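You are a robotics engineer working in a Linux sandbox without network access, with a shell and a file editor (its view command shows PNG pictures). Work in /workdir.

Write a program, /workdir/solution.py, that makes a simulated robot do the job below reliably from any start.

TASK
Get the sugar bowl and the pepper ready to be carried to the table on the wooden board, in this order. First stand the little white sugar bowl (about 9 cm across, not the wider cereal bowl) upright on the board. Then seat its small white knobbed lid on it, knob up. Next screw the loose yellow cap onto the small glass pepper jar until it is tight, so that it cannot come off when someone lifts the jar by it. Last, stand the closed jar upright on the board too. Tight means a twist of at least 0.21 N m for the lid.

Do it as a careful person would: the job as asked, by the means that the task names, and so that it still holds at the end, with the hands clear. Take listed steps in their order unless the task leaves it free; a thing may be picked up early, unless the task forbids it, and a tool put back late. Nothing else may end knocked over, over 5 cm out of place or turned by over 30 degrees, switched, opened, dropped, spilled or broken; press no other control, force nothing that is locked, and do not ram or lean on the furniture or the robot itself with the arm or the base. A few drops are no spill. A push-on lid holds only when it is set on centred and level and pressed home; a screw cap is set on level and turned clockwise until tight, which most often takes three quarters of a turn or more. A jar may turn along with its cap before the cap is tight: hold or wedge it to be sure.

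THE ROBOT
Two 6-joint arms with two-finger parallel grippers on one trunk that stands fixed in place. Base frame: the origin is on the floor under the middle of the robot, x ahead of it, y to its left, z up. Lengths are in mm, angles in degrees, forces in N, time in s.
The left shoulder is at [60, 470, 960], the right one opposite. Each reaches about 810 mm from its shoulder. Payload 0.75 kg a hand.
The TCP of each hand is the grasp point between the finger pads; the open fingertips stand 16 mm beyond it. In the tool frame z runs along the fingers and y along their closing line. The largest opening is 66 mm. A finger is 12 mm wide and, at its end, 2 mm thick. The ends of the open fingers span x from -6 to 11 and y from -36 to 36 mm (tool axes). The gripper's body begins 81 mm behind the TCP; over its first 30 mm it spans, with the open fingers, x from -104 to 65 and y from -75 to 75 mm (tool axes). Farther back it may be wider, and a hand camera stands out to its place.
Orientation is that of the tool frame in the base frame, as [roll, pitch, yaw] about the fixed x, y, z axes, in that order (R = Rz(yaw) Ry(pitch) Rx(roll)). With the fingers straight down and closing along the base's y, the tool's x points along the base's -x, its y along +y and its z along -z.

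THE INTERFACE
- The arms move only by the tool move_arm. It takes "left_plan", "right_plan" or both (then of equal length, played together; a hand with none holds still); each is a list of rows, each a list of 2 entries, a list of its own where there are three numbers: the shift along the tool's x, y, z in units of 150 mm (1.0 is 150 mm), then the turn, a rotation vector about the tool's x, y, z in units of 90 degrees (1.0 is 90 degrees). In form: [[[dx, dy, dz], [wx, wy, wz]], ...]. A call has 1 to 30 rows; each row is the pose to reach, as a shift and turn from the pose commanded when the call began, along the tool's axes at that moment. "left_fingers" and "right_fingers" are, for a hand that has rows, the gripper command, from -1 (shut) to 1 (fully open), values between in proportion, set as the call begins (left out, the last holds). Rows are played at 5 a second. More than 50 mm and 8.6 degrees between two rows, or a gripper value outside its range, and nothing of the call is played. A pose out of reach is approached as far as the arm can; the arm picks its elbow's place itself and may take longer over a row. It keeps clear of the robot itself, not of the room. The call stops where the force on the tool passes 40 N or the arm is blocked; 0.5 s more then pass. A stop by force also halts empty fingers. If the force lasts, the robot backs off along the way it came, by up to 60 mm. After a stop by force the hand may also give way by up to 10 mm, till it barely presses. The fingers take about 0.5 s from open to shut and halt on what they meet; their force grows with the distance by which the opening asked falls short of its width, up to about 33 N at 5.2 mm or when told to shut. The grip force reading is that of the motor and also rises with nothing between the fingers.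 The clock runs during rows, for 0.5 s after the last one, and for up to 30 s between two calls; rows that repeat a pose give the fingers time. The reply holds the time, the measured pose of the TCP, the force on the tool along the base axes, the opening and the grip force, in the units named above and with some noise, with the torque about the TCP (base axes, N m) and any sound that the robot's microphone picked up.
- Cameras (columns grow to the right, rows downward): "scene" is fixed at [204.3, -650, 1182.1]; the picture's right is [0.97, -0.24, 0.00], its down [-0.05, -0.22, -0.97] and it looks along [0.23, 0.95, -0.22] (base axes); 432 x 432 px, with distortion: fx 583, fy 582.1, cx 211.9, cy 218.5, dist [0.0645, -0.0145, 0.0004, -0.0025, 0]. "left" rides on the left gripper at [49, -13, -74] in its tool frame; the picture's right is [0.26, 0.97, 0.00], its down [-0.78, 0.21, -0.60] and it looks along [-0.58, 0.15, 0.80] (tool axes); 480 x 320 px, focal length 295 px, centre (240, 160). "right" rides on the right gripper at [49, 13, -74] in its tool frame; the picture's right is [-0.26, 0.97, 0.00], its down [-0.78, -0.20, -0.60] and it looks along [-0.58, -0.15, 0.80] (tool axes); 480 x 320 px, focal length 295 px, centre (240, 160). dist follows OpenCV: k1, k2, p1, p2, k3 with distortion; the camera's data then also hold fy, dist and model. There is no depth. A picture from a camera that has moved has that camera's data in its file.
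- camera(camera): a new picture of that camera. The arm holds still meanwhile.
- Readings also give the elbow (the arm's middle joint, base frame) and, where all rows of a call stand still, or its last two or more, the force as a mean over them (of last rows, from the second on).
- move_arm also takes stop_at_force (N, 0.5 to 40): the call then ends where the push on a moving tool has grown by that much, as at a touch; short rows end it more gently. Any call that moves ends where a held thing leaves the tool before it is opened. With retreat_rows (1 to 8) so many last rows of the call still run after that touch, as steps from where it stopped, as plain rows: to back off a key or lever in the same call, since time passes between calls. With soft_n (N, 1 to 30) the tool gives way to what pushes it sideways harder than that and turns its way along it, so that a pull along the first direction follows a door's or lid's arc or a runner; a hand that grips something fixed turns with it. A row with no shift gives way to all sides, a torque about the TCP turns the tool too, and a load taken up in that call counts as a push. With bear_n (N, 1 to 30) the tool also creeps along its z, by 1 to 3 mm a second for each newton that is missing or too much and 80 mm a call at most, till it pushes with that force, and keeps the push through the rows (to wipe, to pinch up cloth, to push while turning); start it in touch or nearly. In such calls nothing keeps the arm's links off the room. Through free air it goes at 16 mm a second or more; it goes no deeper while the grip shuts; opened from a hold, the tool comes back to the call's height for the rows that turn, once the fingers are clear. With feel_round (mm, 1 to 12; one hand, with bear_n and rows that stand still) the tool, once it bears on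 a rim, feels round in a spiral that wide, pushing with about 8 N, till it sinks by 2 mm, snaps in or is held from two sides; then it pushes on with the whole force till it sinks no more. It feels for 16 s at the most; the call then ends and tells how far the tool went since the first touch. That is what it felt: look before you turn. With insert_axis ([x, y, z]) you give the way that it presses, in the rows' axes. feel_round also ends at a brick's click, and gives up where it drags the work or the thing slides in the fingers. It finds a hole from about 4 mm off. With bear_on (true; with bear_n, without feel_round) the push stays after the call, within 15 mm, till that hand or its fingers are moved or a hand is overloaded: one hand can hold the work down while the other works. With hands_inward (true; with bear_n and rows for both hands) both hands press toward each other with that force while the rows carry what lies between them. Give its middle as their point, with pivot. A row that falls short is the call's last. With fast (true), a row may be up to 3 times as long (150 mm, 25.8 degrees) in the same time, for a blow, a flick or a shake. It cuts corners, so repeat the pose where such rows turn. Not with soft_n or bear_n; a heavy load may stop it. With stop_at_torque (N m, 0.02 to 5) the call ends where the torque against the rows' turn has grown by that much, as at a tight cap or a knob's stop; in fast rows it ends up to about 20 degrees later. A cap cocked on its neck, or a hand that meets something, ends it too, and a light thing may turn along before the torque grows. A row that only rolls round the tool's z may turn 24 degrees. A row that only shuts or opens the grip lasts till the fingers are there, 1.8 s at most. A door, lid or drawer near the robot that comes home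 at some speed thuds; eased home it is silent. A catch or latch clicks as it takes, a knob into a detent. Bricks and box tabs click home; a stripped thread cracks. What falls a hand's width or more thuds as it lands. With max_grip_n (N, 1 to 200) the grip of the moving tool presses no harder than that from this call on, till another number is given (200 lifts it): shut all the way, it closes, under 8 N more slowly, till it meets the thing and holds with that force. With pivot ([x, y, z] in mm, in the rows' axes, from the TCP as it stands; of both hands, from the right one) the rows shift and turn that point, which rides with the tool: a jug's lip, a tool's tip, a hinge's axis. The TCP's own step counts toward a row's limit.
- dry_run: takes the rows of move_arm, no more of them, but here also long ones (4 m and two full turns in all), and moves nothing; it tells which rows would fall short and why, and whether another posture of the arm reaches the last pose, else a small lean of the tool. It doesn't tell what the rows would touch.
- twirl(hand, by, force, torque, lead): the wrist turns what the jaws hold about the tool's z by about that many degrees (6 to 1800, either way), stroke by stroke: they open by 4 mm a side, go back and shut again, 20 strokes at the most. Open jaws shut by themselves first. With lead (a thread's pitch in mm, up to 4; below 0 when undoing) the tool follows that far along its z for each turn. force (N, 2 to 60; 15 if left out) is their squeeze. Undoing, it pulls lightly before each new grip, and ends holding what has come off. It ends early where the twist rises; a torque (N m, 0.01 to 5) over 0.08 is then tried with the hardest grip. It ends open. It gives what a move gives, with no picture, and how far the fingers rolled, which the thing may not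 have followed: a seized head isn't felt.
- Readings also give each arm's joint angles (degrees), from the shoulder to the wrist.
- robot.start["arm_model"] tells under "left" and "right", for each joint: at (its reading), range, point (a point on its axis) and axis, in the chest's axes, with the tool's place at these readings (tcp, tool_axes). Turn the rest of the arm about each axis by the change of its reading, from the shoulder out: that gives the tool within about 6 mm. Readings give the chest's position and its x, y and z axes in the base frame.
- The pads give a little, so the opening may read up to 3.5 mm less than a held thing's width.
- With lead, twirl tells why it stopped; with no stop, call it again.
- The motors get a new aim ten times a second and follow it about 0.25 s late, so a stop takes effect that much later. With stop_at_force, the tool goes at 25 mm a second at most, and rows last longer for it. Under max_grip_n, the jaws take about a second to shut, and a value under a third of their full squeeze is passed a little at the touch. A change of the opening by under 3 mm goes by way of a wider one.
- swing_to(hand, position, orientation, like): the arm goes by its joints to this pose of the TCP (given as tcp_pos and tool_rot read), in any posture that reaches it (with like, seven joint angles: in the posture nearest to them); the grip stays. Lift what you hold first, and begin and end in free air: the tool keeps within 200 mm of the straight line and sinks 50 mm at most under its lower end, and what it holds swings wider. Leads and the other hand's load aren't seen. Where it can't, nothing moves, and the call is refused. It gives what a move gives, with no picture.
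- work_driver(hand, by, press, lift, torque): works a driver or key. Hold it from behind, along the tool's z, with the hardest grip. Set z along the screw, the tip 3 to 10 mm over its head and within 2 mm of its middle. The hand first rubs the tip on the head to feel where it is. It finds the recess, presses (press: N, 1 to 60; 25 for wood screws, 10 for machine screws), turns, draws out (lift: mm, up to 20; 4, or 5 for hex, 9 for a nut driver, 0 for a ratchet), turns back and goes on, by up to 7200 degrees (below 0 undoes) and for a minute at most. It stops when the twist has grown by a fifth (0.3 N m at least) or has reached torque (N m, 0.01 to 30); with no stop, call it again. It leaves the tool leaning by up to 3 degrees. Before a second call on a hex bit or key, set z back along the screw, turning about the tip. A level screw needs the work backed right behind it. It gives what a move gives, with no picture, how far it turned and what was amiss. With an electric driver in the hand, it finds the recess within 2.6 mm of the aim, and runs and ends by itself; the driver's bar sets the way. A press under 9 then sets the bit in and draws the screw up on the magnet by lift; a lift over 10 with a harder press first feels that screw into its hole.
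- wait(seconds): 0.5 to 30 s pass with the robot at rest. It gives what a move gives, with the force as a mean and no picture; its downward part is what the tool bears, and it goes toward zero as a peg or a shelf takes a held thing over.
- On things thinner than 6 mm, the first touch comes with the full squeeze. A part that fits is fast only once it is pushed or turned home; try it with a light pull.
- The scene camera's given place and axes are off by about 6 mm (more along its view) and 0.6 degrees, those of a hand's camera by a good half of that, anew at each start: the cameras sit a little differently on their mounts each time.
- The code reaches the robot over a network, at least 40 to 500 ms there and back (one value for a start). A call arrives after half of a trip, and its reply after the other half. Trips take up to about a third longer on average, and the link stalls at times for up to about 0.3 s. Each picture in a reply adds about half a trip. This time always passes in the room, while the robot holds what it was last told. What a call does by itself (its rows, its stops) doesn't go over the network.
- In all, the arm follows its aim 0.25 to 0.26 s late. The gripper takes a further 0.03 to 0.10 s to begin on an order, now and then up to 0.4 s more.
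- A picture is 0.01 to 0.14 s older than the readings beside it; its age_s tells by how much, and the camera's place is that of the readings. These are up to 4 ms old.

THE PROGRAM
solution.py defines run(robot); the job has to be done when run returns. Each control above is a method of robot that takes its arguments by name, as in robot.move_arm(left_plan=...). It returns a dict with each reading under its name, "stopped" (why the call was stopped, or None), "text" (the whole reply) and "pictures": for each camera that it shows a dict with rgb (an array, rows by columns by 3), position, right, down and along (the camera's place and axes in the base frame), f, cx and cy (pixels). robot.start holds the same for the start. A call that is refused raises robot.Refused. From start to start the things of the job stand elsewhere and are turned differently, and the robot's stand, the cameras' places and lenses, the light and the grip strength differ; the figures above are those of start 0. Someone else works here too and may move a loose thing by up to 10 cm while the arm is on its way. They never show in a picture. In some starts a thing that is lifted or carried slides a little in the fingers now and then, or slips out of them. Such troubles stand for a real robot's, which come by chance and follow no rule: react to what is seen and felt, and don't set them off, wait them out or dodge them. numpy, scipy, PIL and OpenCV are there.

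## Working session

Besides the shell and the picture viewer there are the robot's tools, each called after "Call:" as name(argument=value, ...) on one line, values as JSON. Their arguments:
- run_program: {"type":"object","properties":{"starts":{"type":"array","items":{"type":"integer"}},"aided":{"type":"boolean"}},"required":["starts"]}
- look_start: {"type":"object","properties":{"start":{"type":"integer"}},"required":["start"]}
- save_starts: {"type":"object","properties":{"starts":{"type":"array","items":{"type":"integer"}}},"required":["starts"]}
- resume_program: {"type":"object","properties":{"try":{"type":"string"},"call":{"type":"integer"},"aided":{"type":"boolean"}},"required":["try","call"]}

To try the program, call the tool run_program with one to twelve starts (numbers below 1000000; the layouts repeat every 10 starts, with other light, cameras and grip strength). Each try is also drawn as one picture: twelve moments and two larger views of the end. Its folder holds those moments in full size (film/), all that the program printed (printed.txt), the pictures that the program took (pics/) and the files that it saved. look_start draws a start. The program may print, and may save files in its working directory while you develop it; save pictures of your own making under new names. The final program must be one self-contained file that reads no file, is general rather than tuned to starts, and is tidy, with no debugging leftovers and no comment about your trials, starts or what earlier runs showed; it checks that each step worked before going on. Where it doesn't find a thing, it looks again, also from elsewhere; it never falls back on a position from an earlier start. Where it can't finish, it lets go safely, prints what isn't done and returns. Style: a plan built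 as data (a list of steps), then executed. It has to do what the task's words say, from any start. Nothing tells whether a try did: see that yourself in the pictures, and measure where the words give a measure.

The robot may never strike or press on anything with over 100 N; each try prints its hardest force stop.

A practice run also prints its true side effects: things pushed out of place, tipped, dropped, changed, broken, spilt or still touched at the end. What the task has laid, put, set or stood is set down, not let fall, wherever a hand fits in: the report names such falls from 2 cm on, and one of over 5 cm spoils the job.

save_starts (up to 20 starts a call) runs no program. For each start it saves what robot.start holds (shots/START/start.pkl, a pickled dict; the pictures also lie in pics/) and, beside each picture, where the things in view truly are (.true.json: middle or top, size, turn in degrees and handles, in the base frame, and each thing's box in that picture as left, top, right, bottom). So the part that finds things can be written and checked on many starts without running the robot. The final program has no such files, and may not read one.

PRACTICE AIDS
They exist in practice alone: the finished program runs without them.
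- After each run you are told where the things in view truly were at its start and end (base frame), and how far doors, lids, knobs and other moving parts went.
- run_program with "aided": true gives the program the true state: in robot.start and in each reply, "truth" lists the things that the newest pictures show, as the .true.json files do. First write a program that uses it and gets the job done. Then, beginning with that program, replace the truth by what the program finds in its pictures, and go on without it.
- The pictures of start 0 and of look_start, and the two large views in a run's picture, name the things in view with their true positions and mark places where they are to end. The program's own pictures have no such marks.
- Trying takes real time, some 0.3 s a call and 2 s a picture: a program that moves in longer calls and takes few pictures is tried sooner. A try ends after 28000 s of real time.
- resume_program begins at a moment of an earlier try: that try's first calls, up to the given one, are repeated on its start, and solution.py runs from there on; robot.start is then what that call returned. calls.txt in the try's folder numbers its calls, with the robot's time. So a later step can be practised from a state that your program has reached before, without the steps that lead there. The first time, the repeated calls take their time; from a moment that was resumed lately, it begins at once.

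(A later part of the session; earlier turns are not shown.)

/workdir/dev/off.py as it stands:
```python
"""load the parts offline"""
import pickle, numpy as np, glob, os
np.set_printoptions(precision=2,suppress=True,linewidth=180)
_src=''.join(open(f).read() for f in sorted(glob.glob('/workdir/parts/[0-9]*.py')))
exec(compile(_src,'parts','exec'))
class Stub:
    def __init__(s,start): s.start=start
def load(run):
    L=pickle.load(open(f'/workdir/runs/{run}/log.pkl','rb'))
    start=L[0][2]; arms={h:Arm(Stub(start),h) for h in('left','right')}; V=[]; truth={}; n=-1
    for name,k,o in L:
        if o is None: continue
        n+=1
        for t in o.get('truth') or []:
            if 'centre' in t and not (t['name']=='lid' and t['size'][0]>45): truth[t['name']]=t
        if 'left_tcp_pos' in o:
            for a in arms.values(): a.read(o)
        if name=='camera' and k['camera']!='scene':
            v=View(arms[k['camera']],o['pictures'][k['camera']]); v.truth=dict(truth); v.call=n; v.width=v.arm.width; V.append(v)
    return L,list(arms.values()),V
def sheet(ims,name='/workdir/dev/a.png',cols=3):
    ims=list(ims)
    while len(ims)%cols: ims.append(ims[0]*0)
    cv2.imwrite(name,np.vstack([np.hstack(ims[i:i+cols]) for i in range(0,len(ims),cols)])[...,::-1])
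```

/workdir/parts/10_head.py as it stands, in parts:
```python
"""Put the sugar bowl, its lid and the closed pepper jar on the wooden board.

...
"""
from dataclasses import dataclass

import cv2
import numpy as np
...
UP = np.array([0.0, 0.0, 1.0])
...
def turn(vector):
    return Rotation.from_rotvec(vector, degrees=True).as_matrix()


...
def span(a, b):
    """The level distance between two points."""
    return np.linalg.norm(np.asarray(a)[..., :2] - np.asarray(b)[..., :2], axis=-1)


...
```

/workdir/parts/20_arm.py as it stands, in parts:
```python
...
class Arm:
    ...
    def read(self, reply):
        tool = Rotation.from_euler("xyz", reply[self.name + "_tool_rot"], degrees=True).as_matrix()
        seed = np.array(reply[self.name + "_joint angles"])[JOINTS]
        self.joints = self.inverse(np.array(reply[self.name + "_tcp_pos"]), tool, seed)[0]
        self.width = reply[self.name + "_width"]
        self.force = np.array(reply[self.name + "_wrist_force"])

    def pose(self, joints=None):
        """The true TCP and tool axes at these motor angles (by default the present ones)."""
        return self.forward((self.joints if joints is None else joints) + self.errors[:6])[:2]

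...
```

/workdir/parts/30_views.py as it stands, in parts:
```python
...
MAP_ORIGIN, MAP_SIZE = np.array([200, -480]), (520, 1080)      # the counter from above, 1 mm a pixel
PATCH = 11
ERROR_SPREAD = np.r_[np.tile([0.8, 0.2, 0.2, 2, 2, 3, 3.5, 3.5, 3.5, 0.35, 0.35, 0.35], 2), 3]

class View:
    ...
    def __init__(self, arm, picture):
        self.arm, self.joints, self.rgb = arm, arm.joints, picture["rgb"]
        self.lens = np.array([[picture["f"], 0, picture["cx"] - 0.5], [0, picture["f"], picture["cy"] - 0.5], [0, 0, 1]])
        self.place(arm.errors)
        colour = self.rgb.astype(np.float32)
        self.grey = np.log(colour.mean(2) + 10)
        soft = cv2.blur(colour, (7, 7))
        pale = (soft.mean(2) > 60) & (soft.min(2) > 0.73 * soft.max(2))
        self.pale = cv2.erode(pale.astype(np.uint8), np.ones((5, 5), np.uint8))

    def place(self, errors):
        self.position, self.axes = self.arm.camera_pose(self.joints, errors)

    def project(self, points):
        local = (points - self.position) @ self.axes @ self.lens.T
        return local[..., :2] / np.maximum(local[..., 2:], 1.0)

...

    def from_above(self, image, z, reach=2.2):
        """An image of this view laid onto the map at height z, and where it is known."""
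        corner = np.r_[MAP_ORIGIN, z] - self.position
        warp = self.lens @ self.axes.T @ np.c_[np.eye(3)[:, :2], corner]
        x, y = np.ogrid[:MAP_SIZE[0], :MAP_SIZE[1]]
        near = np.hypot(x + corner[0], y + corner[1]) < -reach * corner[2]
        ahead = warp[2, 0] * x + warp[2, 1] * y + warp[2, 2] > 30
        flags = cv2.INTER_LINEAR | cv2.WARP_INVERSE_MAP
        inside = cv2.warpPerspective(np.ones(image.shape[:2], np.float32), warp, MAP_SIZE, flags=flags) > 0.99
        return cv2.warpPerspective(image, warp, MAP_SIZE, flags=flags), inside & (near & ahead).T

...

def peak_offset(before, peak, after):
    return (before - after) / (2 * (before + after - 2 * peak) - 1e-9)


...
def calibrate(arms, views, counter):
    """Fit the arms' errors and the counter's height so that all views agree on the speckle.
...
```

```bash
cd /workdir && cat > dev/prep.py <<'E'
from off import *
import time,sys
for r in sys.argv[1:]:
    L,arms,V=load(r); V=V[:14]
    t=time.time(); z,res=calibrate(arms,V,850.)
    print(r,round(z,2),round(res,3),round(time.time()-t,1)); 
    pickle.dump((z,[a.errors for a in arms]),open(f'/workdir/dev/cal_{r}.pkl','wb'))
E
cat >> dev/off.py <<'E'
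def ready(run):
    L,arms,V=load(run); z,E=pickle.load(open(f'/workdir/dev/cal_{run}.pkl','rb'))
    for a,e in zip(arms,E): a.errors=e
    for v in V: v.place(v.arm.errors)
    return L,arms,V,z
E
cd dev && rm -f ba*.pkl vp.pkl m?.png; (python prep.py 006_start1 006_start2 006_start3 006_start4 005_start0 & python prep.py 006_start6 006_start7 006_start9 006_start15; wait); python -c "
from off import *
L,arms,V,z=ready('006_start2')
sheet([v.rgb for v in V],cols=4)
for k,t in V[-1].truth.items(): print(k,t)
"
```

```text
006_start6 848.78 0.108 7.9
006_start7 850.04 0.173 10.0
006_start9 849.0 0.17 8.2
006_start15 851.06 0.12 6.4
006_start1 849.28 0.134 8.3
006_start2 848.81 0.188 8.0
006_start3 849.22 0.162 9.8
006_start4 850.81 0.176 8.7
005_start0 846.67 0.159 4.7
sugar bowl {'name': 'sugar bowl', 'centre': [448.0, -17.0, 882.0], 'size': [89.0, 89.0, 65.0], 'yaw': -91.0, 'tilt': 0, 'foot_top_z': [850.0, 915.0]}
sugar bowl lid {'name': 'sugar bowl lid', 'centre': [344.0, -11.0, 868.0], 'size': [78.0, 78.0, 36.0], 'yaw': 178.0, 'tilt': 0, 'foot_top_z': [850.0, 886.0], 'handles': [[344.0, -11.0, 882.0]]}
spice jar {'name': 'spice jar', 'centre': [386.0, -121.0, 900.0], 'size': [43.0, 43.0, 100.0], 'yaw': 119.0, 'tilt': 0, 'foot_top_z': [850.0, 950.0]}
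wooden board {'name': 'wooden board', 'centre': [435.0, 250.0, 861.0], 'size': [360.0, 250.0, 22.0], 'yaw': 90.0, 'tilt': 0, 'foot_top_z': [850.0, 872.0]}
lid {'name': 'lid', 'centre': [430.0, -190.0, 859.0], 'size': [39.0, 39.0, 18.0], 'yaw': 90.0, 'tilt': 0, 'foot_top_z': [850.0, 868.0]}
kitchen scale tare button {'name': 'kitchen scale tare button', 'centre': [624.0, 255.0, 869.0], 'handles': [[624.0, 255.0, 871.0]], 'moves': 'slides', 'axis': [0.0, 0.0, -1.0], 'now': -0.0, 'shut_open': [0.0, 2.0]}
cereal bowl {'name': 'cereal bowl', 'centre': [640.0, 90.0, 884.0], 'size': [150.0, 148.0, 68.0], 'yaw': -90.0, 'tilt': 0, 'foot_top_z': [850.0, 918.0]}
spoon {'name': 'spoon', 'centre': [600.0, -130.0, 859.0], 'size': [189.0, 39.0, 18.0], 'yaw': 94.0, 'tilt': 0, 'foot_top_z': [850.0, 868.0], 'handles': [[602.0, -156.0, 858.0]]}
top bench drawer {'name': 'top bench drawer', 'centre': [511.0, 129.0, 706.0], 'handles': [[305.0, 133.0, 814.0]], 'moves': 'slides', 'axis': [-1.0, 0.0, 0.0], 'now': 0.0, 'shut_open': [0.0, 400.0]}
rice jar {'name': 'rice jar', 'centre': [650.0, 485.0, 934.0], 'size': [104.0, 104.0, 168.0], 'yaw': -90.0, 'tilt': 0, 'foot_top_z': [850.0, 1018.0]}
mug {'name': 'mug', 'centre': [650.0, -350.0, 897.0], 'size': [116.0, 78.0, 95.0], 'yaw': 150.0, 'tilt': 0, 'foot_top_z': [850.0, 945.0], 'handles': [[604.0, -323.0, 905.0]]}
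tongs {'name': 'tongs', 'centre': [596.0, -564.0, 865.0], 'size': [269.0, 45.0, 30.0], 'yaw': 90.0, 'tilt': 0, 'foot_top_z': [850.0, 880.0], 'handles': [[610.0, -596.0, 865.0]]}
rice cooker heat dial {'name': 'rice cooker heat dial', 'centre': [713.0, -130.0, 902.0], 'handles': [[714.0, -130.0, 902.0]], 'moves': 'turns', 'axis': [-1.0, 0.0, 0.0], 'pivot': [723.0, -130.0, 902.0], 'now': 210.0, 'shut_open': [210.0, 0.0]}
rice cooker lid {'name': 'rice cooker lid', 'centre': [843.0, -130.0, 1065.0], 'size': [240.0, 236.0, 63.0], 'yaw': -90.0, 'tilt': 0, 'foot_top_z': [1033.0, 1096.0], 'handles': [[843.0, -130.0, 1088.0]]}
rice cooker {'name': 'rice cooker', 'centre': [843.0, -130.0, 945.0], 'size': [300.0, 236.0, 190.0], 'yaw': -90.0, 'tilt': 0, 'foot_top_z': [850.0, 1040.0], 'handles': [[843.0, -270.0, 1002.0], [843.0, 10.0, 1002.0]]}
kitchen scale {'name': 'kitchen scale', 'centre': [710.0, 310.0, 859.0], 'size': [170.0, 220.0, 18.0], 'yaw': -90.0, 'tilt': 0, 'foot_top_z': [850.0, 868.0]}
```

View /workdir/dev/a.png

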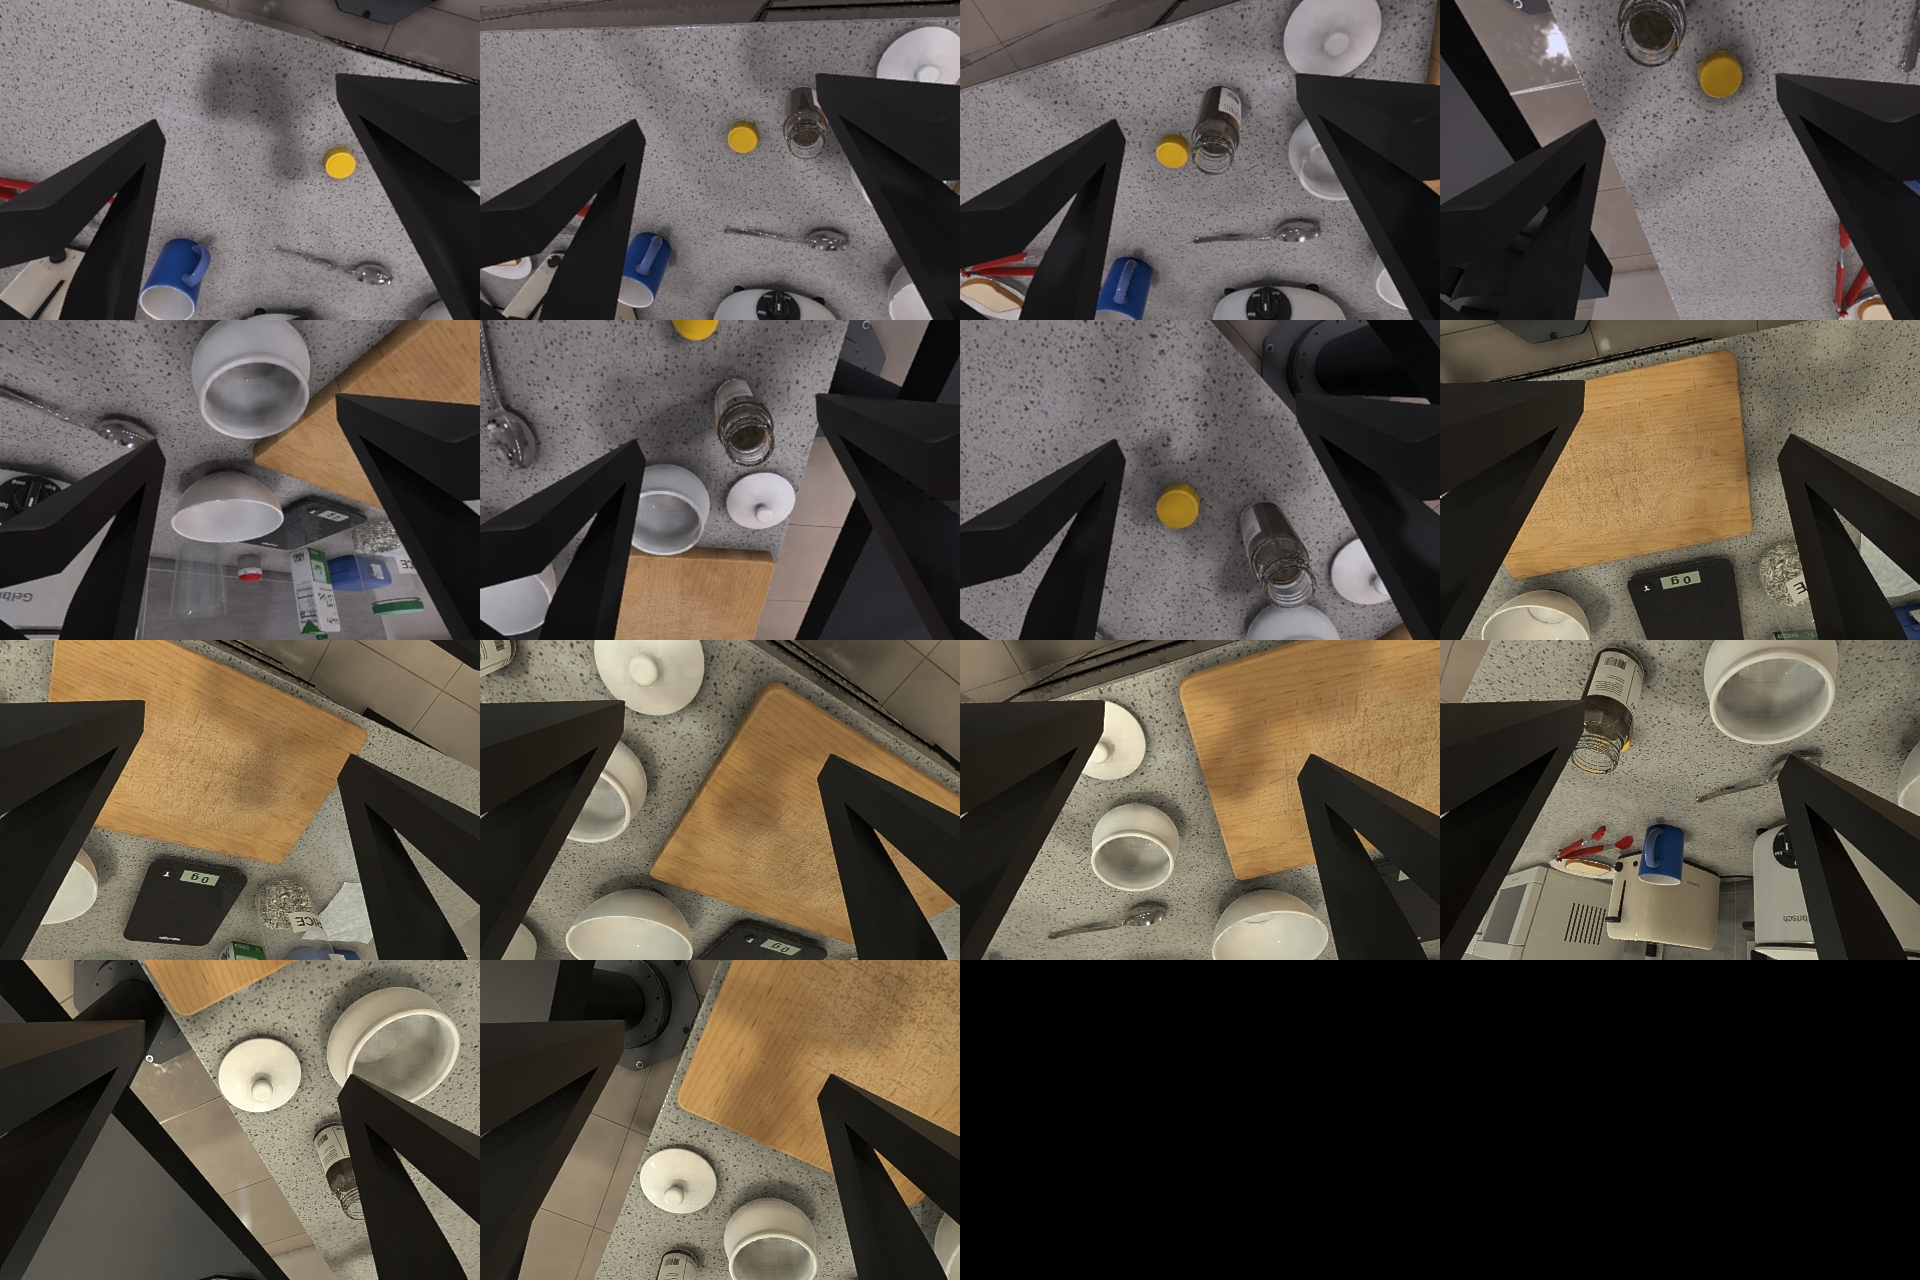

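```bash
cd /workdir/dev && cat > cue.py <<'E'
from off import *
def fingermask(v,width):
    tcp,tool=v.arm.pose(v.joints)
    m=np.ones(v.rgb.shape[:2],np.uint8)
    for s in(-1,1):
        pts=np.array([(x,s*(width/2+y),z) for xs,ys,z in (((-6,12),(-1,5),18),((-29,33),(-1,24),-40)) for x in xs for y in ys])
        px=v.project(tcp+pts@tool.T)
        cv2.fillConvexPoly(m,cv2.convexHull(px.astype(np.int32)),0)
    return m
if __name__=='__main__':
  ims=[]
  for r,i,j in (('006_start2',2,12),('006_start6',5,10),('006_start9',1,9)):
    L,arms,V,z=ready(r)
    for v in (V[i],V[j]):
        m=fingermask(v,v.width)
        im=(255*(v.rgb/255.)**.6).astype(np.uint8); cs,_=cv2.findContours(m,cv2.RETR_LIST,cv2.CHAIN_APPROX_NONE); cv2.drawContours(im,cs,-1,(255,0,0),1)
        c=v.rgb.astype(np.float32); w=np.median(c[(v.pale>0)&(m>0)],0); c=cv2.GaussianBlur(c/w,(0,0),1)
        R,G,B=c.transpose(2,0,1)
        g=cv2.GaussianBlur(v.grey,(0,0),.6)
        bh=cv2.morphologyEx(g,cv2.MORPH_BLACKHAT,cv2.getStructuringElement(cv2.MORPH_ELLIPSE,(7,7)))
        e=cv2.medianBlur(np.clip(cv2.blur(bh,(5,5))*1500,0,255).astype(np.uint8),7)
        ims+=[im,np.dstack([e]*3),(np.clip(np.dstack([(R-B)/(R+.05),(G-B)/(R+.05),c.mean(2)/2]),0,1)*255).astype(np.uint8)]
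  sheet(ims,cols=3)
E
python cue.py
```

```text
(no output)
```

View /workdir/dev/a.png

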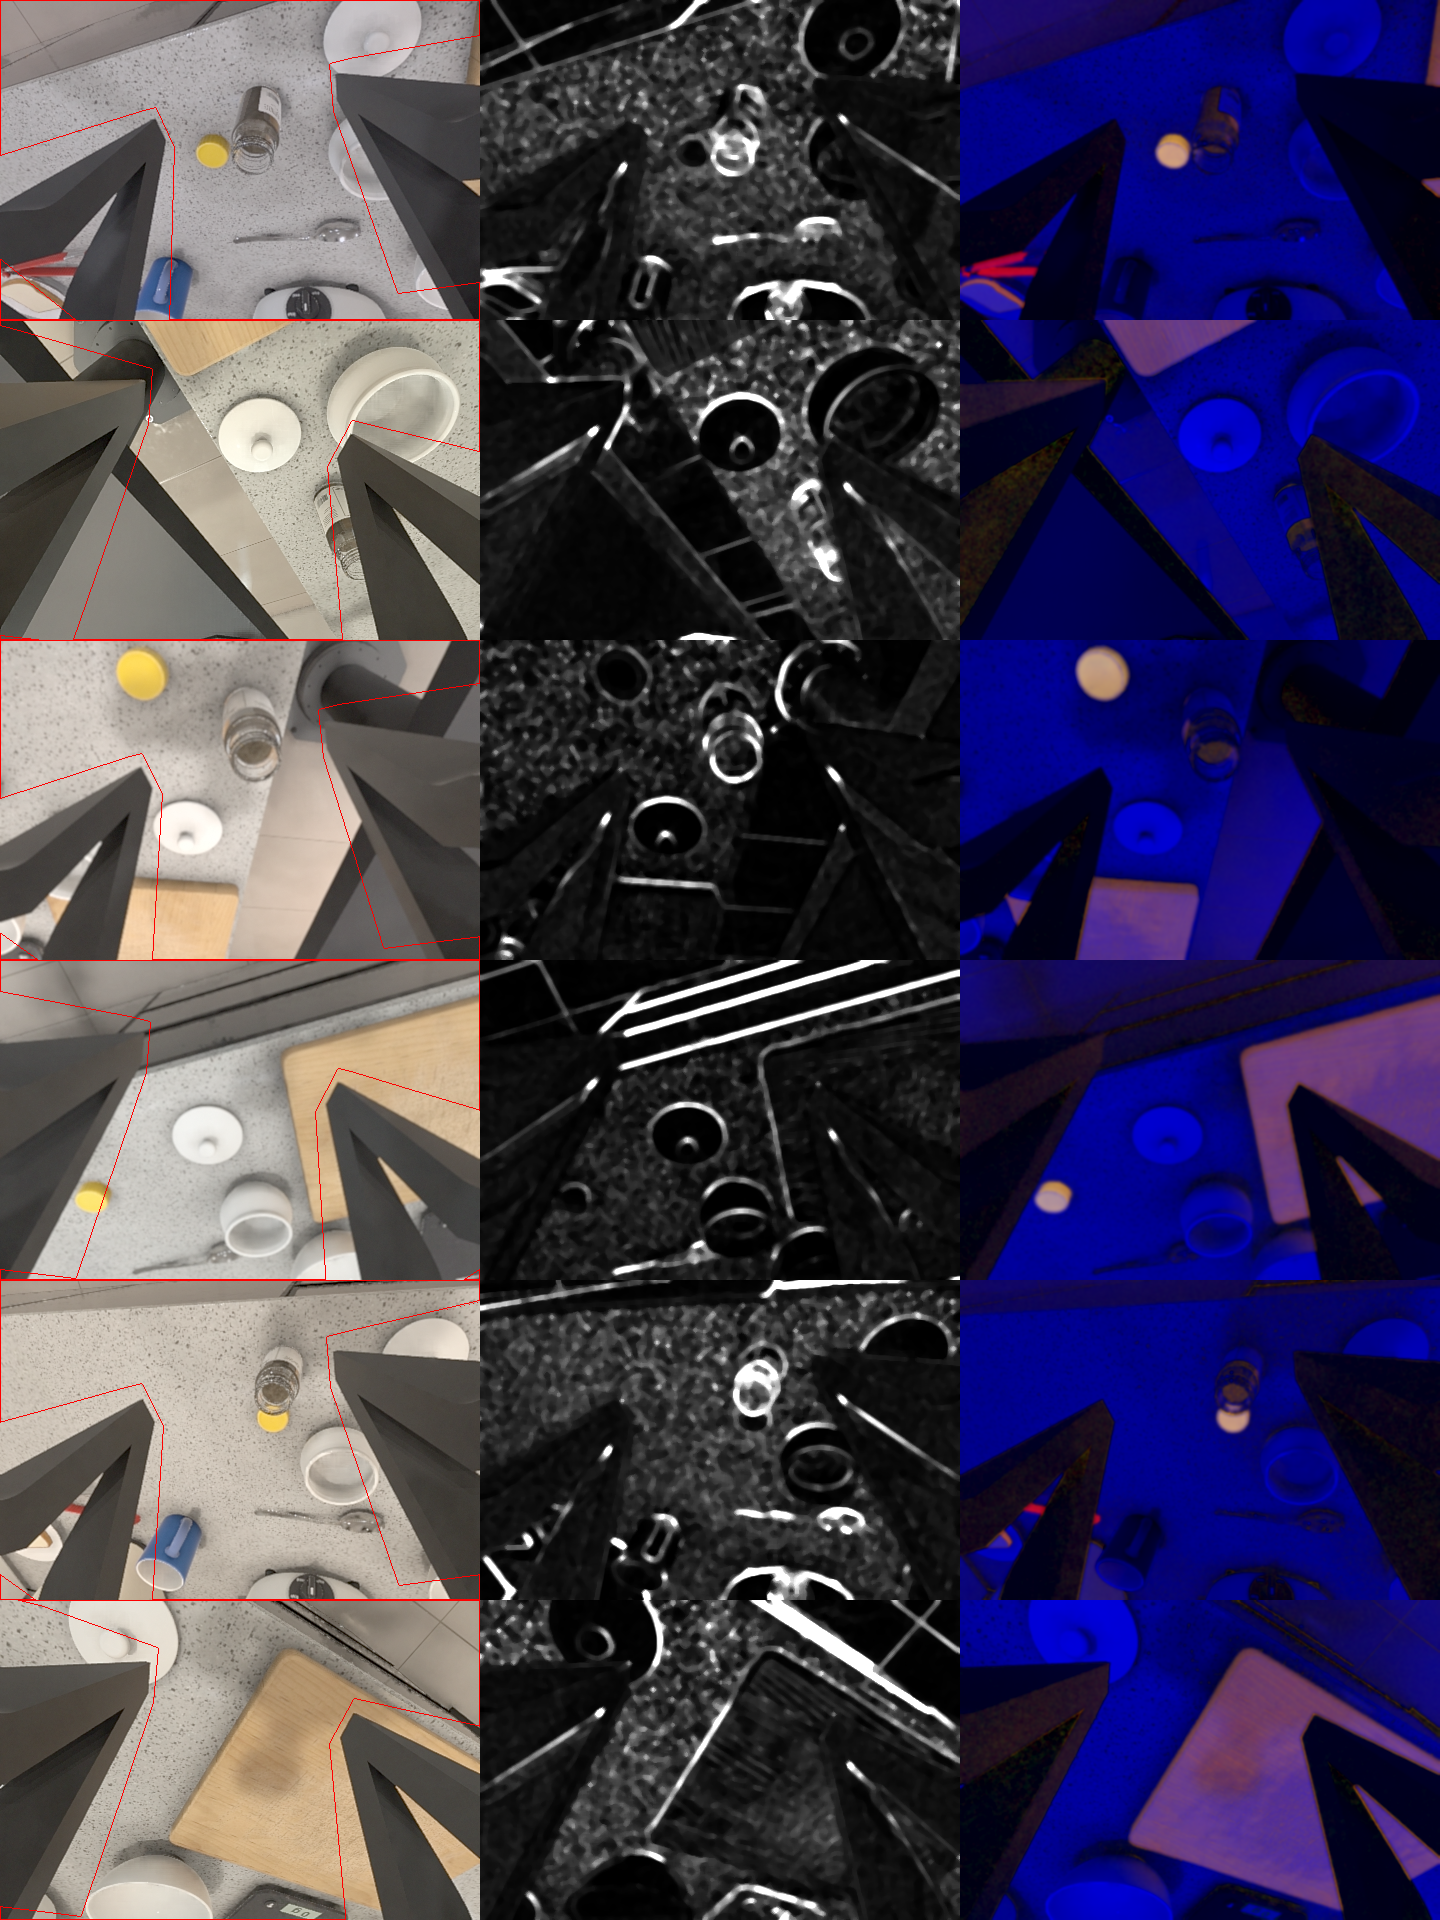

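```bash
cd /workdir/dev && cat > fm.py <<'E'
from off import *
# fit the finger hull to the dark pixels
from scipy.optimize import minimize
D=[]
for r in('006_start9','006_start6','006_start1','006_start7'):
    L,arms,V,z=ready(r)
    for a in arms:
        vs=[v for v in V if v.arm is a]
        g=np.percentile([v.rgb.mean(2)/np.median(v.rgb.mean(2)[v.pale>0]) for v in vs],75,axis=0)
        D.append((vs[0],g<0.5))
def mask(v,p):
    tcp,tool=v.arm.pose(v.joints); m=np.zeros((320,480),np.uint8)
    for s in(-1,1):
        pts=np.array([(x,s*(33+y),z) for xs,ys,z in ((p[0:2],p[2:4],p[4]),(p[5:7],p[7:9],-45)) for x in xs for y in ys])
        cv2.fillConvexPoly(m,cv2.convexHull((v.project(tcp+pts@tool.T)*16).astype(np.int32)),1,shift=4)
    return m>0
f=lambda p:sum((3*(d&~mask(v,p))+(~d&mask(v,p))).sum() for v,d in D)
p0=np.array([-3,9,0,3,16,-24,28,0,22.])
r=minimize(f,p0,method='Nelder-Mead',options=dict(initial_simplex=np.vstack([p0,p0+4*np.eye(9)]),maxfev=900)); print(r.x,r.fun,f(p0))
ims=[]
for v,d in D:
    im=(255*(v.rgb/255.)**.6).astype(np.uint8); cs,_=cv2.findContours(mask(v,r.x).astype(np.uint8),cv2.RETR_LIST,cv2.CHAIN_APPROX_NONE); cv2.drawContours(im,cs,-1,(255,0,0),1); ims.append(im)
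sheet(ims[:6],cols=3)
E
python fm.py
```

```text
[ -2.89   7.53   0.65   1.07  17.5  -26.    21.02   6.81  27.22] 43528.0 112620
```

View /workdir/dev/a.png

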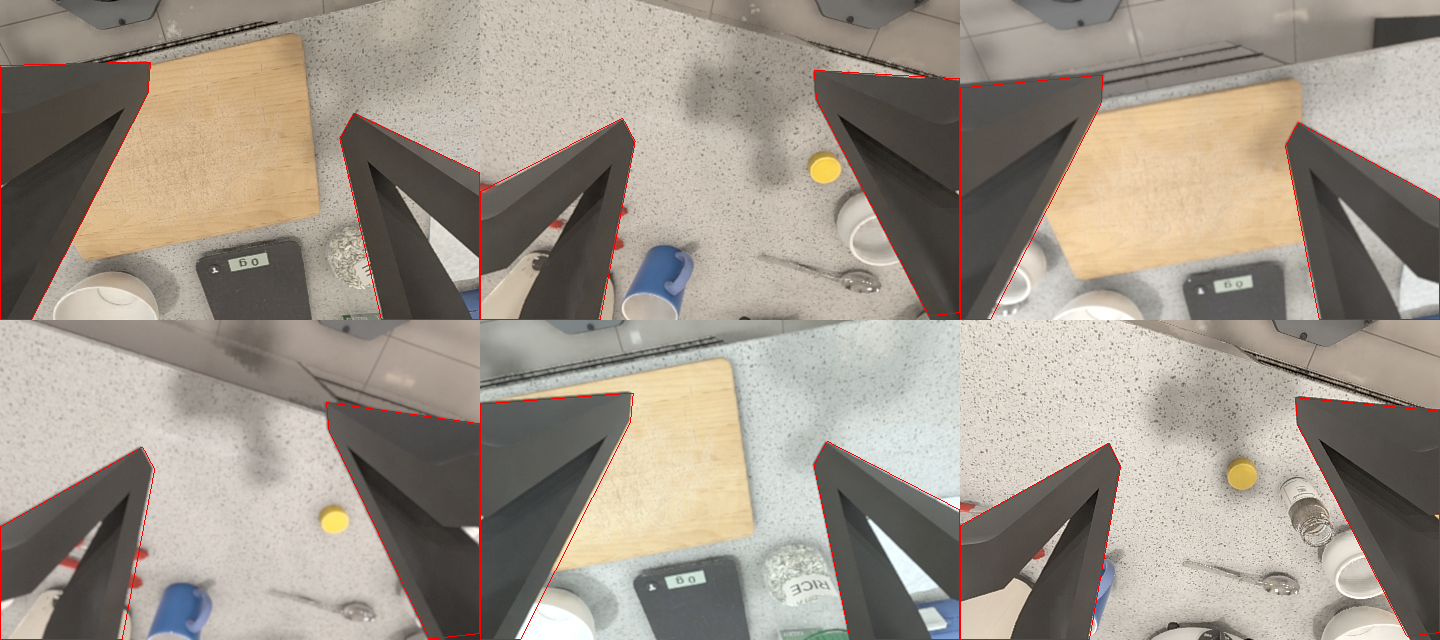

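```bash
cd /workdir && python - <<'E'
import re
s=open('parts/30_views.py').read()
s=s.replace('''ERROR_SPREAD =''','''FINGER = np.array([(x, y, z) for xs, ys, z in (((-3, 8), (0, 2), 17), ((-26, 21), (6, 27), -45)) for x in xs for y in ys])
ERROR_SPREAD =''')
s=s.replace('''        self.arm, self.joints, self.rgb = arm, arm.joints, picture["rgb"]
''','''        self.arm, self.joints, self.opening, self.rgb = arm, arm.joints, arm.width, picture["rgb"]
''')
s=s.replace('''    def from_above(self''','''    @cached_property
    def clear(self):
        """Where the hand's own fingers don't hide the room."""
        tcp, tool = self.arm.pose(self.joints)
        fingers = np.zeros(self.grey.shape, np.uint8)
        for side in (-1, 1):
            corners = tcp + (FINGER + [0, self.opening / 2, 0]) * [1, side, 1] @ tool.T
            cv2.fillConvexPoly(fingers, cv2.convexHull(self.project(corners).astype(np.int32)), 1)
        return (cv2.dilate(fingers, np.ones((9, 9), np.uint8)) == 0).astype(np.float32)

    @cached_property
    def colour(self):
        """The picture with the counter's grey made 1."""
        counter = self.rgb[(self.pale > 0) & (self.clear > 0)]
        return cv2.GaussianBlur(self.rgb / np.float32(np.median(counter, 0) if len(counter) > 500 else 150), (0, 0), 0.7)

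    @cached_property
    def cues(self):
        """How much each pixel looks like each material, from 0 to 1."""
        red, green, blue = self.colour.transpose(2, 0, 1)
        light, warm = self.colour.mean(2), (red - blue) / (red + 0.05)
        spots = cv2.morphologyEx(cv2.GaussianBlur(self.grey, (0, 0), 0.6), cv2.MORPH_BLACKHAT, np.ones((5, 5), np.uint8))
        spots = cv2.medianBlur(cv2.blur(spots, (5, 5)), 5)
        spots = spots / np.median(np.r_[spots[(self.pale > 0) & (self.clear > 0)], 0.02])
        yellow = ramp((green - blue) / (red + 0.05), 0.42, 0.55) * ramp(warm, 0.55, 0.7) * ramp(light, 0.2, 0.35)
        return {"yellow": yellow,
                "wood": ramp(warm, 0.22, 0.34) * ramp(light, 0.35, 0.5) * ramp(green / (red + 0.05), 0.4, 0.5) * (1 - yellow),
                "china": ramp(spots, 0.75, 0.35) * ramp(np.abs(warm), 0.2, 0.12) * ramp(light, 0.35, 0.6),
                "pepper": np.maximum(ramp(light, 0.65, 0.4), ramp(spots, 2.5, 5))}

    def from_above(self''')
s=s.replace('''def peak_offset''','''def ramp(value, none, full):
    return np.clip((value - none) / (full - none), 0, 1)


def peak_offset''')
open('parts/30_views.py','w').write(s)
s=open('parts/10_head.py').read()
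s=s.replace('from dataclasses import dataclass\n','from dataclasses import dataclass\nfrom functools import cached_property\n').replace('from scipy.optimize','from scipy.ndimage import gaussian_filter1d\nfrom scipy.optimize')
open('parts/10_head.py','w').write(s)
E
cat > parts/40_things.py <<'E'
# ---------------------------------------------------------------- finding things

class Shape:
    """A round thing, from the (radius, height) corners of its section and the material of some discs in it."""

    def __init__(self, name, corners, material, discs):
        self.name, self.material, self.discs = name, material, discs
        corners = np.array(corners, float)
        self.radius, self.height = corners.max(0)
        along = np.r_[0, np.cumsum(np.linalg.norm(np.diff(corners, axis=0), axis=1))]
        r, z = (gaussian_filter1d(np.interp(np.arange(0, along[-1], 0.5), along, c), 1, mode="nearest") for c in corners.T)
        slope = np.arctan2(-np.gradient(r), np.gradient(z))[:, None]
        angle = np.radians(np.arange(0, 361, 3))
        ring = np.stack([np.cos(angle), np.sin(angle), 0 * angle], -1)
        self.points = r[:, None, None] * ring + z[:, None, None] * UP
        self.normals = np.cos(slope)[..., None] * ring + np.sin(slope)[..., None] * UP
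        self.solid = cv2.fillPoly(np.zeros((440, 440), np.uint8), [np.round(4 * np.c_[r, z + 1]).astype(np.int32)], 1)

    def outline(self, eye):
        """The points and normals of the edges that show from `eye`, all in the shape's own axes."""
        surface = np.concatenate([self.points, self.normals], -1)
        facing = np.sum(self.normals * (eye - self.points), -1)
        found = []
        for a, b in ((np.s_[:-1], np.s_[1:]), (np.s_[:, :-1], np.s_[:, 1:])):
            turns = facing[a] * facing[b] < 0
            share = (facing[a][turns] / (facing[a][turns] - facing[b][turns]))[:, None]
            found.append(surface[a][turns] * (1 - share) + surface[b][turns] * share)
        found = np.vstack(found)
        found = found[np.unique(np.round(found[:, :3] / 2.5), axis=0, return_index=True)[1]]
        points, normals = found[:, :3], found[:, 3:]
        rays = (eye - points) / np.linalg.norm(eye - points, axis=1, keepdims=True)
        way = (points + 0.5 * normals)[:, None] + rays[:, None] * np.arange(1, 100, 1.5)[:, None]
        cells = np.clip(np.round(4 * np.array([way[..., 2] + 1, span(way, [0, 0])])).astype(int), 0, 439)
        shows = ~self.solid[cells[0], cells[1]].any(1)
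        return points[shows], normals[shows]


BOWL = Shape("sugar bowl", [(0, 0), (27, 0), (29, 4), (36, 12), (42, 22), (44.5, 33), (43.5, 42), (40.5, 51), (37.6, 57),
                            (38.5, 60), (39, 62.5), (38, 64.3), (36.5, 65), (35, 64.3), (34, 62.5), (33.5, 58), (36.5, 50),
                            (40.5, 33), (38, 23), (25, 7), (0, 6)], "china", [(42, 33), (36, 50)])
LID = Shape("sugar bowl's lid", [(0, 0), (32, 0), (32, 7), (38.5, 7), (39.2, 8.5), (38.5, 10), (26, 14.5), (9, 18), (5.3, 21),
                                 (5.3, 25), (8.5, 28), (9.7, 31.5), (8.3, 34.5), (5, 35.7), (0, 36)], "china", [(37, 9)])
JAR = Shape("pepper jar", [(0, 0), (21.5, 0), (21.5, 70), (20, 75), (17, 79), (17, 100), (0, 100)], "pepper", [(19, 66), (17, 90)])
CAP = Shape("yellow cap", [(0, 0), (19.3, 0), (19.3, 17), (18.3, 18), (0, 18)], "yellow", [(19.3, 14)])


@dataclass
class Pose:
    """Where a round thing is: the middle of its foot, its axis, and the share of its outline that was seen there."""
    foot: np.ndarray
    axis: np.ndarray
    match: float = 0.0

    def at(self, height):
        return self.foot + height * self.axis

    def axes(self):
        across = np.cross(self.axis, [1.0, 0, 0])
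        across /= np.linalg.norm(across)
        return np.c_[np.cross(across, self.axis), across, self.axis]


def edge_evidence(view, shape, pose, pivot, reach):
    """For each point of the outline: how edge-like the picture is across it, every half pixel up to `reach`
    on both sides, and how far the point moves across for a shift or a tilt of the shape."""
    axes = pose.axes()
    points, normals = shape.outline((view.position - pose.foot) @ axes)
    points, normals = pose.foot + points @ axes.T, normals @ axes.T
    pixels = view.project(points)
    along = view.project(points + 0.1 * np.cross(normals, points - view.position) / 100) - pixels
    along /= np.linalg.norm(along, axis=1, keepdims=True) + 1e-9
    across = along @ [[0, 1], [-1, 0]]
    moves = list(np.eye(3)) + [np.radians(np.cross(axis, points - pivot)) for axis in np.eye(3)[:2]]
    rates = np.transpose([np.sum((view.project(points + move) - pixels) * across, 1) for move in moves])
    grid = (pixels[:, None, None] + across[:, None, None] * np.arange(-reach - 1, reach + 1.1, 0.5)[:, None, None]
            + along[:, None, None] * np.arange(-3.0, 4, 1.5)[:, None]).astype(np.float32)
    layers = np.dstack([np.log(view.colour + 0.1), view.clear])
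    strips = cv2.remap(layers, grid.reshape(len(grid), -1, 2), None, cv2.INTER_LINEAR).reshape(*grid.shape[:3], 4).mean(2)
    known = np.minimum(strips[:, 4:, 3], strips[:, :-4, 3]) > 0.99
    step = np.linalg.norm(strips[:, 4:, :3] - strips[:, :-4, :3], axis=-1)
    strength = step / (step + 0.2)
    usual = np.sum(strength * known, 1, keepdims=True) / np.maximum(known.sum(1, keepdims=True), 1)
    keep = known[:, 2 * reach] & ((points - view.position) @ view.axes[:, 2] > 20)
    return ((strength - usual) * known)[keep], rates[keep]


def fit(shape, views, pose, spread, pivot=0.0):
    """The pose near `pose` whose outline lies best on the views' edges.

    `spread` tells how far it may be off: along x, y, z and tilted about x and y, round its axis' point at `pivot`."""
    spread, random, moved = np.array(spread, float), np.random.default_rng(0), np.zeros(5)
    for reach, scale in ((24, 1.0), (8, 0.3), (8, 0.1)):
        centre = pose.at(pivot)
        evidence, rates = (np.vstack(part) for part in zip(*(edge_evidence(v, shape, pose, centre, reach) for v in views)))
        if len(rates) < 25:
            return Pose(pose.foot, pose.axis)
        rows, best, width = np.arange(len(rates)), np.zeros(5), scale * spread
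        for blur in np.geomspace(6 * scale + 0.5, 0.5, 6):
            smooth = gaussian_filter1d(evidence, blur, axis=1)
            smooth[:, [0, -1]] = 0
            trials = best + width * random.normal(size=(400, 5))
            cells = np.clip(np.round(2 * (trials @ rates.T + reach)).astype(int), 0, 4 * reach)
            score = smooth[rows, cells].sum(1) - 0.3 * np.sum(((moved + trials) / (spread + 1e-9)) ** 2, 1)
            elite = trials[np.argsort(score)[-16:]]
            best, width = elite.mean(0), np.maximum(elite.std(0), 0.4 * width)
        moved += best
        axis = turn([*best[3:], 0]) @ pose.axis
        pose = Pose(centre + best[:3] - pivot * axis, axis)
    peaks = evidence.argmax(1) / 2 - reach - rates @ best
    return Pose(pose.foot, pose.axis, np.sum((np.abs(peaks) < 1.5) & (evidence.max(1) > 0.08)) / max(len(peaks), 80))


def disc_mean(image, radius):
    x, y = np.ogrid[-60:61, -60:61]
    return cv2.filter2D(image, -1, (np.hypot(x, y) <= radius).astype(np.float32), borderType=cv2.BORDER_CONSTANT)


def material_map(views, material, z):
    """The sum over the views of a material's cue on the map at height z, and the number of views at each point."""
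    total = np.zeros((*MAP_SIZE[::-1], 2), np.float32)
    for view in views:
        layers, known = view.from_above(np.dstack([view.cues[material] * view.clear, view.clear]).astype(np.float32), z)
        total += layers * known[..., None]
    return total


def likely_places(shape, views, level, count=4):
    """The places at which the views show most of the shape's material, with little of it round about."""
    score = 0
    for radius, height in shape.discs:
        total = material_map(views, shape.material, level + height)
        inner, outer = disc_mean(total, radius), disc_mean(total, radius + 12)
        ring, area = outer - inner, np.pi * radius ** 2
        score += inner[..., 0] / (inner[..., 1] + 0.3 * area) - (ring[..., 0] + 0.1 * area) / (ring[..., 1] + 0.2 * area)
    places = []
    for _ in range(count):
        place = cv2.minMaxLoc(score)[3]
        places.append(np.r_[place + MAP_ORIGIN, level])
        cv2.circle(score, place, 20, -9, -1)
    return places
E
cat > dev/t1.py <<'E'
from off import *
import time,sys
N={'sugar bowl':BOWL,'sugar bowl lid':LID,'spice jar':JAR,'lid':CAP}
for r in sys.argv[1:]:
    L,arms,V,z=ready(r); V=V[:14]; T=V[-1].truth
    print(r)
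    for n,s in N.items():
        t=time.time(); P=likely_places(s,V,z); t1=time.time()-t
        c=np.array(T[n]['centre'])[:2]
        F=[fit(s,V,Pose(p,UP),[5,5,0,0,0]) for p in P]
        print('  ',n[-8:].ljust(8),'coarse',P[0][:2]-c,' | '.join(f'{f.foot[:2]-c} {f.match:.2f}' for f in F),round(t1,1),round(time.time()-t,1))
E
cd dev; python t1.py 006_start{1,2,3,4} > o1 & python t1.py 006_start{6,7,9,15} >o2; wait; cat o1 o2
```

```text
006_start1
   gar bowl coarse [-220. -419.] [-228.34 -404.2 ] 0.21 | [48.57 11.59] 0.12 | [-238.16  593.54] 0.16 | [-230.14  376.38] 0.21 0.7 3.0
   bowl lid coarse [ 5. -1.] [ 5.02 -1.22] 0.84 | [162.89   0.1 ] 0.24 | [298.56  91.74] 0.38 | [-69.22 234.85] 0.25 0.4 2.8
   pice jar coarse [-2. -4.] [ 3.95 -1.55] 0.46 | [-181.01 -219.39] 0.23 | [ 3.85 -1.63] 0.46 | [-234.56  575.98] 0.05 0.5 2.1
   lid      coarse [ 2. -2.] [ 3.11 -1.72] 0.71 | [ 3.1  -1.39] 0.71 | [ 3.39 -1.48] 0.71 | [ 3.54 -1.52] 0.69 0.4 1.5
006_start2
   gar bowl coarse [-172. -152.] [-170.53 -168.71] 0.17 | [-180.36  190.49] 0.14 | [-0.92 -2.59] 0.61 | [-181.72 -442.23] 0.14 0.7 3.3
   bowl lid coarse [-1. -1.] [-0.86 -1.87] 0.86 | [297.36  98.76] 0.41 | [-79.56 -64.94] 0.14 | [ -84.24 -345.93] 0.20 0.3 2.3
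   pice jar coarse [-3.  4.] [-1.25 -2.55] 0.46 | [-134.66 -257.61] 0.15 | [ 188.75 -222.16] 0.28 | [221.8  605.73] 0.27 0.5 2.0
   lid      coarse [-3. -3.] [-2.13 -3.02] 0.49 | [-1.82 -3.55] 0.52 | [-1.96 -3.22] 0.54 | [-2.1  -3.22] 0.54 0.3 0.9
006_start3
   gar bowl coarse [-158.   68.] [-164.14   61.39] 0.14 | [ 43.94 -18.48] 0.16 | [-233.41  564.46] 0.22 | [-1.55 -3.18] 0.79 0.7 2.4
   bowl lid coarse [-1. -3.] [-1.29 -2.71] 0.87 | [299.61  23.15] 0.32 | [ -80.32 -417.76] 0.23 | [ 345.97 -143.58] 0.24 0.3 2.1
   pice jar coarse [-12.  -2.] [-1.23 -3.34] 0.41 | [-224.88  323.46] 0.22 | [ 108.14 -218.94] 0.27 | [120.6  609.76] 0.26 0.8 2.1
   lid      coarse [-4. -3.] [-2.59 -3.39] 0.60 | [-2.68 -3.2 ] 0.61 | [-2.79 -2.32] 0.62 | [-2.49 -3.14] 0.60 0.4 1.7
006_start4
   gar bowl coarse [-116.   -9.] [-108.19  -14.97] 0.13 | [-162.58 -509.95] 0.14 | [-1.53 -1.65] 0.58 | [-1.58 -1.64] 0.59 0.6 2.9
   bowl lid coarse [-2. -2.] [-1.78 -2.1 ] 0.86 | [307.18 100.68] 0.40 | [-74.74 516.54] 0.29 | [-59.79 173.92] 0.26 0.2 1.4
   pice jar coarse [-111.  312.] [-133.86  312.82] 0.12 | [-1.57 -1.18] 0.44 | [ 257.77 -208.41] 0.27 | [ -91.11 -296.07] 0.20 0.8 2.6
   lid      coarse [-3. -1.] [-1.79 -0.66] 0.72 | [-1.36 -0.74] 0.70 | [-1.56 -0.49] 0.68 | [-1.42 -0.49] 0.68 0.2 1.8
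006_start6
   gar bowl coarse [-33.  -1.] [-9.04  2.58] 0.19 | [-116.42  -27.57] 0.19 | [-280.24  491.15] 0.12 | [4.54 2.22] 0.63 0.7 3.1
   bowl lid coarse [3. 2.] [2.86 1.17] 0.83 | [125.63  29.54] 0.27 | [-158.44  532.96] 0.18 | [260.24 120.99] 0.28 0.3 2.2
   pice jar coarse [-131. -267.] [-127.75 -251.49] 0.28 | [-58.89 665.34] 0.13 | [3.94 1.2 ] 0.44 | [ 268.53 -183.33] 0.25 0.6 2.2
   lid      coarse [2. 1.] [3.53 1.44] 0.60 | [3.57 1.47] 0.57 | [3.27 1.68] 0.67 | [3.37 1.41] 0.61 0.3 1.5
006_start7
   gar bowl coarse [-139.   -3.] [-145.87   -2.1 ] 0.14 | [-186.12 -491.37] 0.19 | [-207.13 -201.86] 0.15 | [-0.39  1.19] 0.68 0.7 3.5
   bowl lid coarse [0. 1.] [-0.53  0.42] 0.86 | [285.74  94.45] 0.35 | [348.17 -72.77] 0.21 | [-94.62 504.96] 0.26 0.3 2.2
   pice jar coarse [-222.  314.] [-215.81  323.65] 0.19 | [0.01 0.89] 0.43 | [ 143.83 -214.03] 0.23 | [ 145.18 -214.33] 0.26 0.6 2.3
   lid      coarse [-2.  1.] [0.42 1.26] 0.85 | [0.6  1.22] 0.86 | [0.68 1.3 ] 0.82 | [0.68 1.05] 0.85 0.3 1.6
006_start9
   gar bowl coarse [-197.  -60.] [-199.27  -75.41] 0.14 | [ 2.08 -6.91] 0.28 | [-117.15   70.72] 0.17 | [-185.99  -78.31] 0.16 0.7 3.5
   bowl lid coarse [-3. -4.] [-2.62 -4.09] 0.84 | [-89.03 232.27] 0.26 | [-101.7  -242.69] 0.17 | [278.23 123.02] 0.39 0.3 1.6
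   pice jar coarse [-8. -2.] [-3.63 -4.17] 0.48 | [ 233.35 -167.28] 0.33 | [210.32 619.69] 0.28 | [247.81 650.85] 0.21 0.7 1.8
   lid      coarse [-4. -5.] [-3.92 -4.65] 0.59 | [-3.73 -4.85] 0.56 | [-3.66 -4.97] 0.57 | [-3.61 -4.92] 0.58 0.4 1.4
006_start15
   gar bowl coarse [36.  6.] [3.1  2.01] 0.72 | [135.58  58.54] 0.18 | [-238.71  332.65] 0.18 | [-237.95  557.04] 0.13 0.6 2.9
   bowl lid coarse [3. 2.] [3.65 1.42] 0.85 | [ -77.73 -356.54] 0.18 | [ -76.93 -414.79] 0.13 | [157.48  -3.76] 0.25 0.3 1.9
   pice jar coarse [5. 5.] [3.63 2.56] 0.46 | [-66.94 524.26] 0.15 | [ 249.04 -186.4 ] 0.33 | [-96.14 408.44] 0.24 0.5 2.0
   lid      coarse [1. 3.] [3.32 2.76] 0.80 | [2.96 2.89] 0.78 | [3.42 2.7 ] 0.80 | [3.13 2.79] 0.80 0.3 1.9
```

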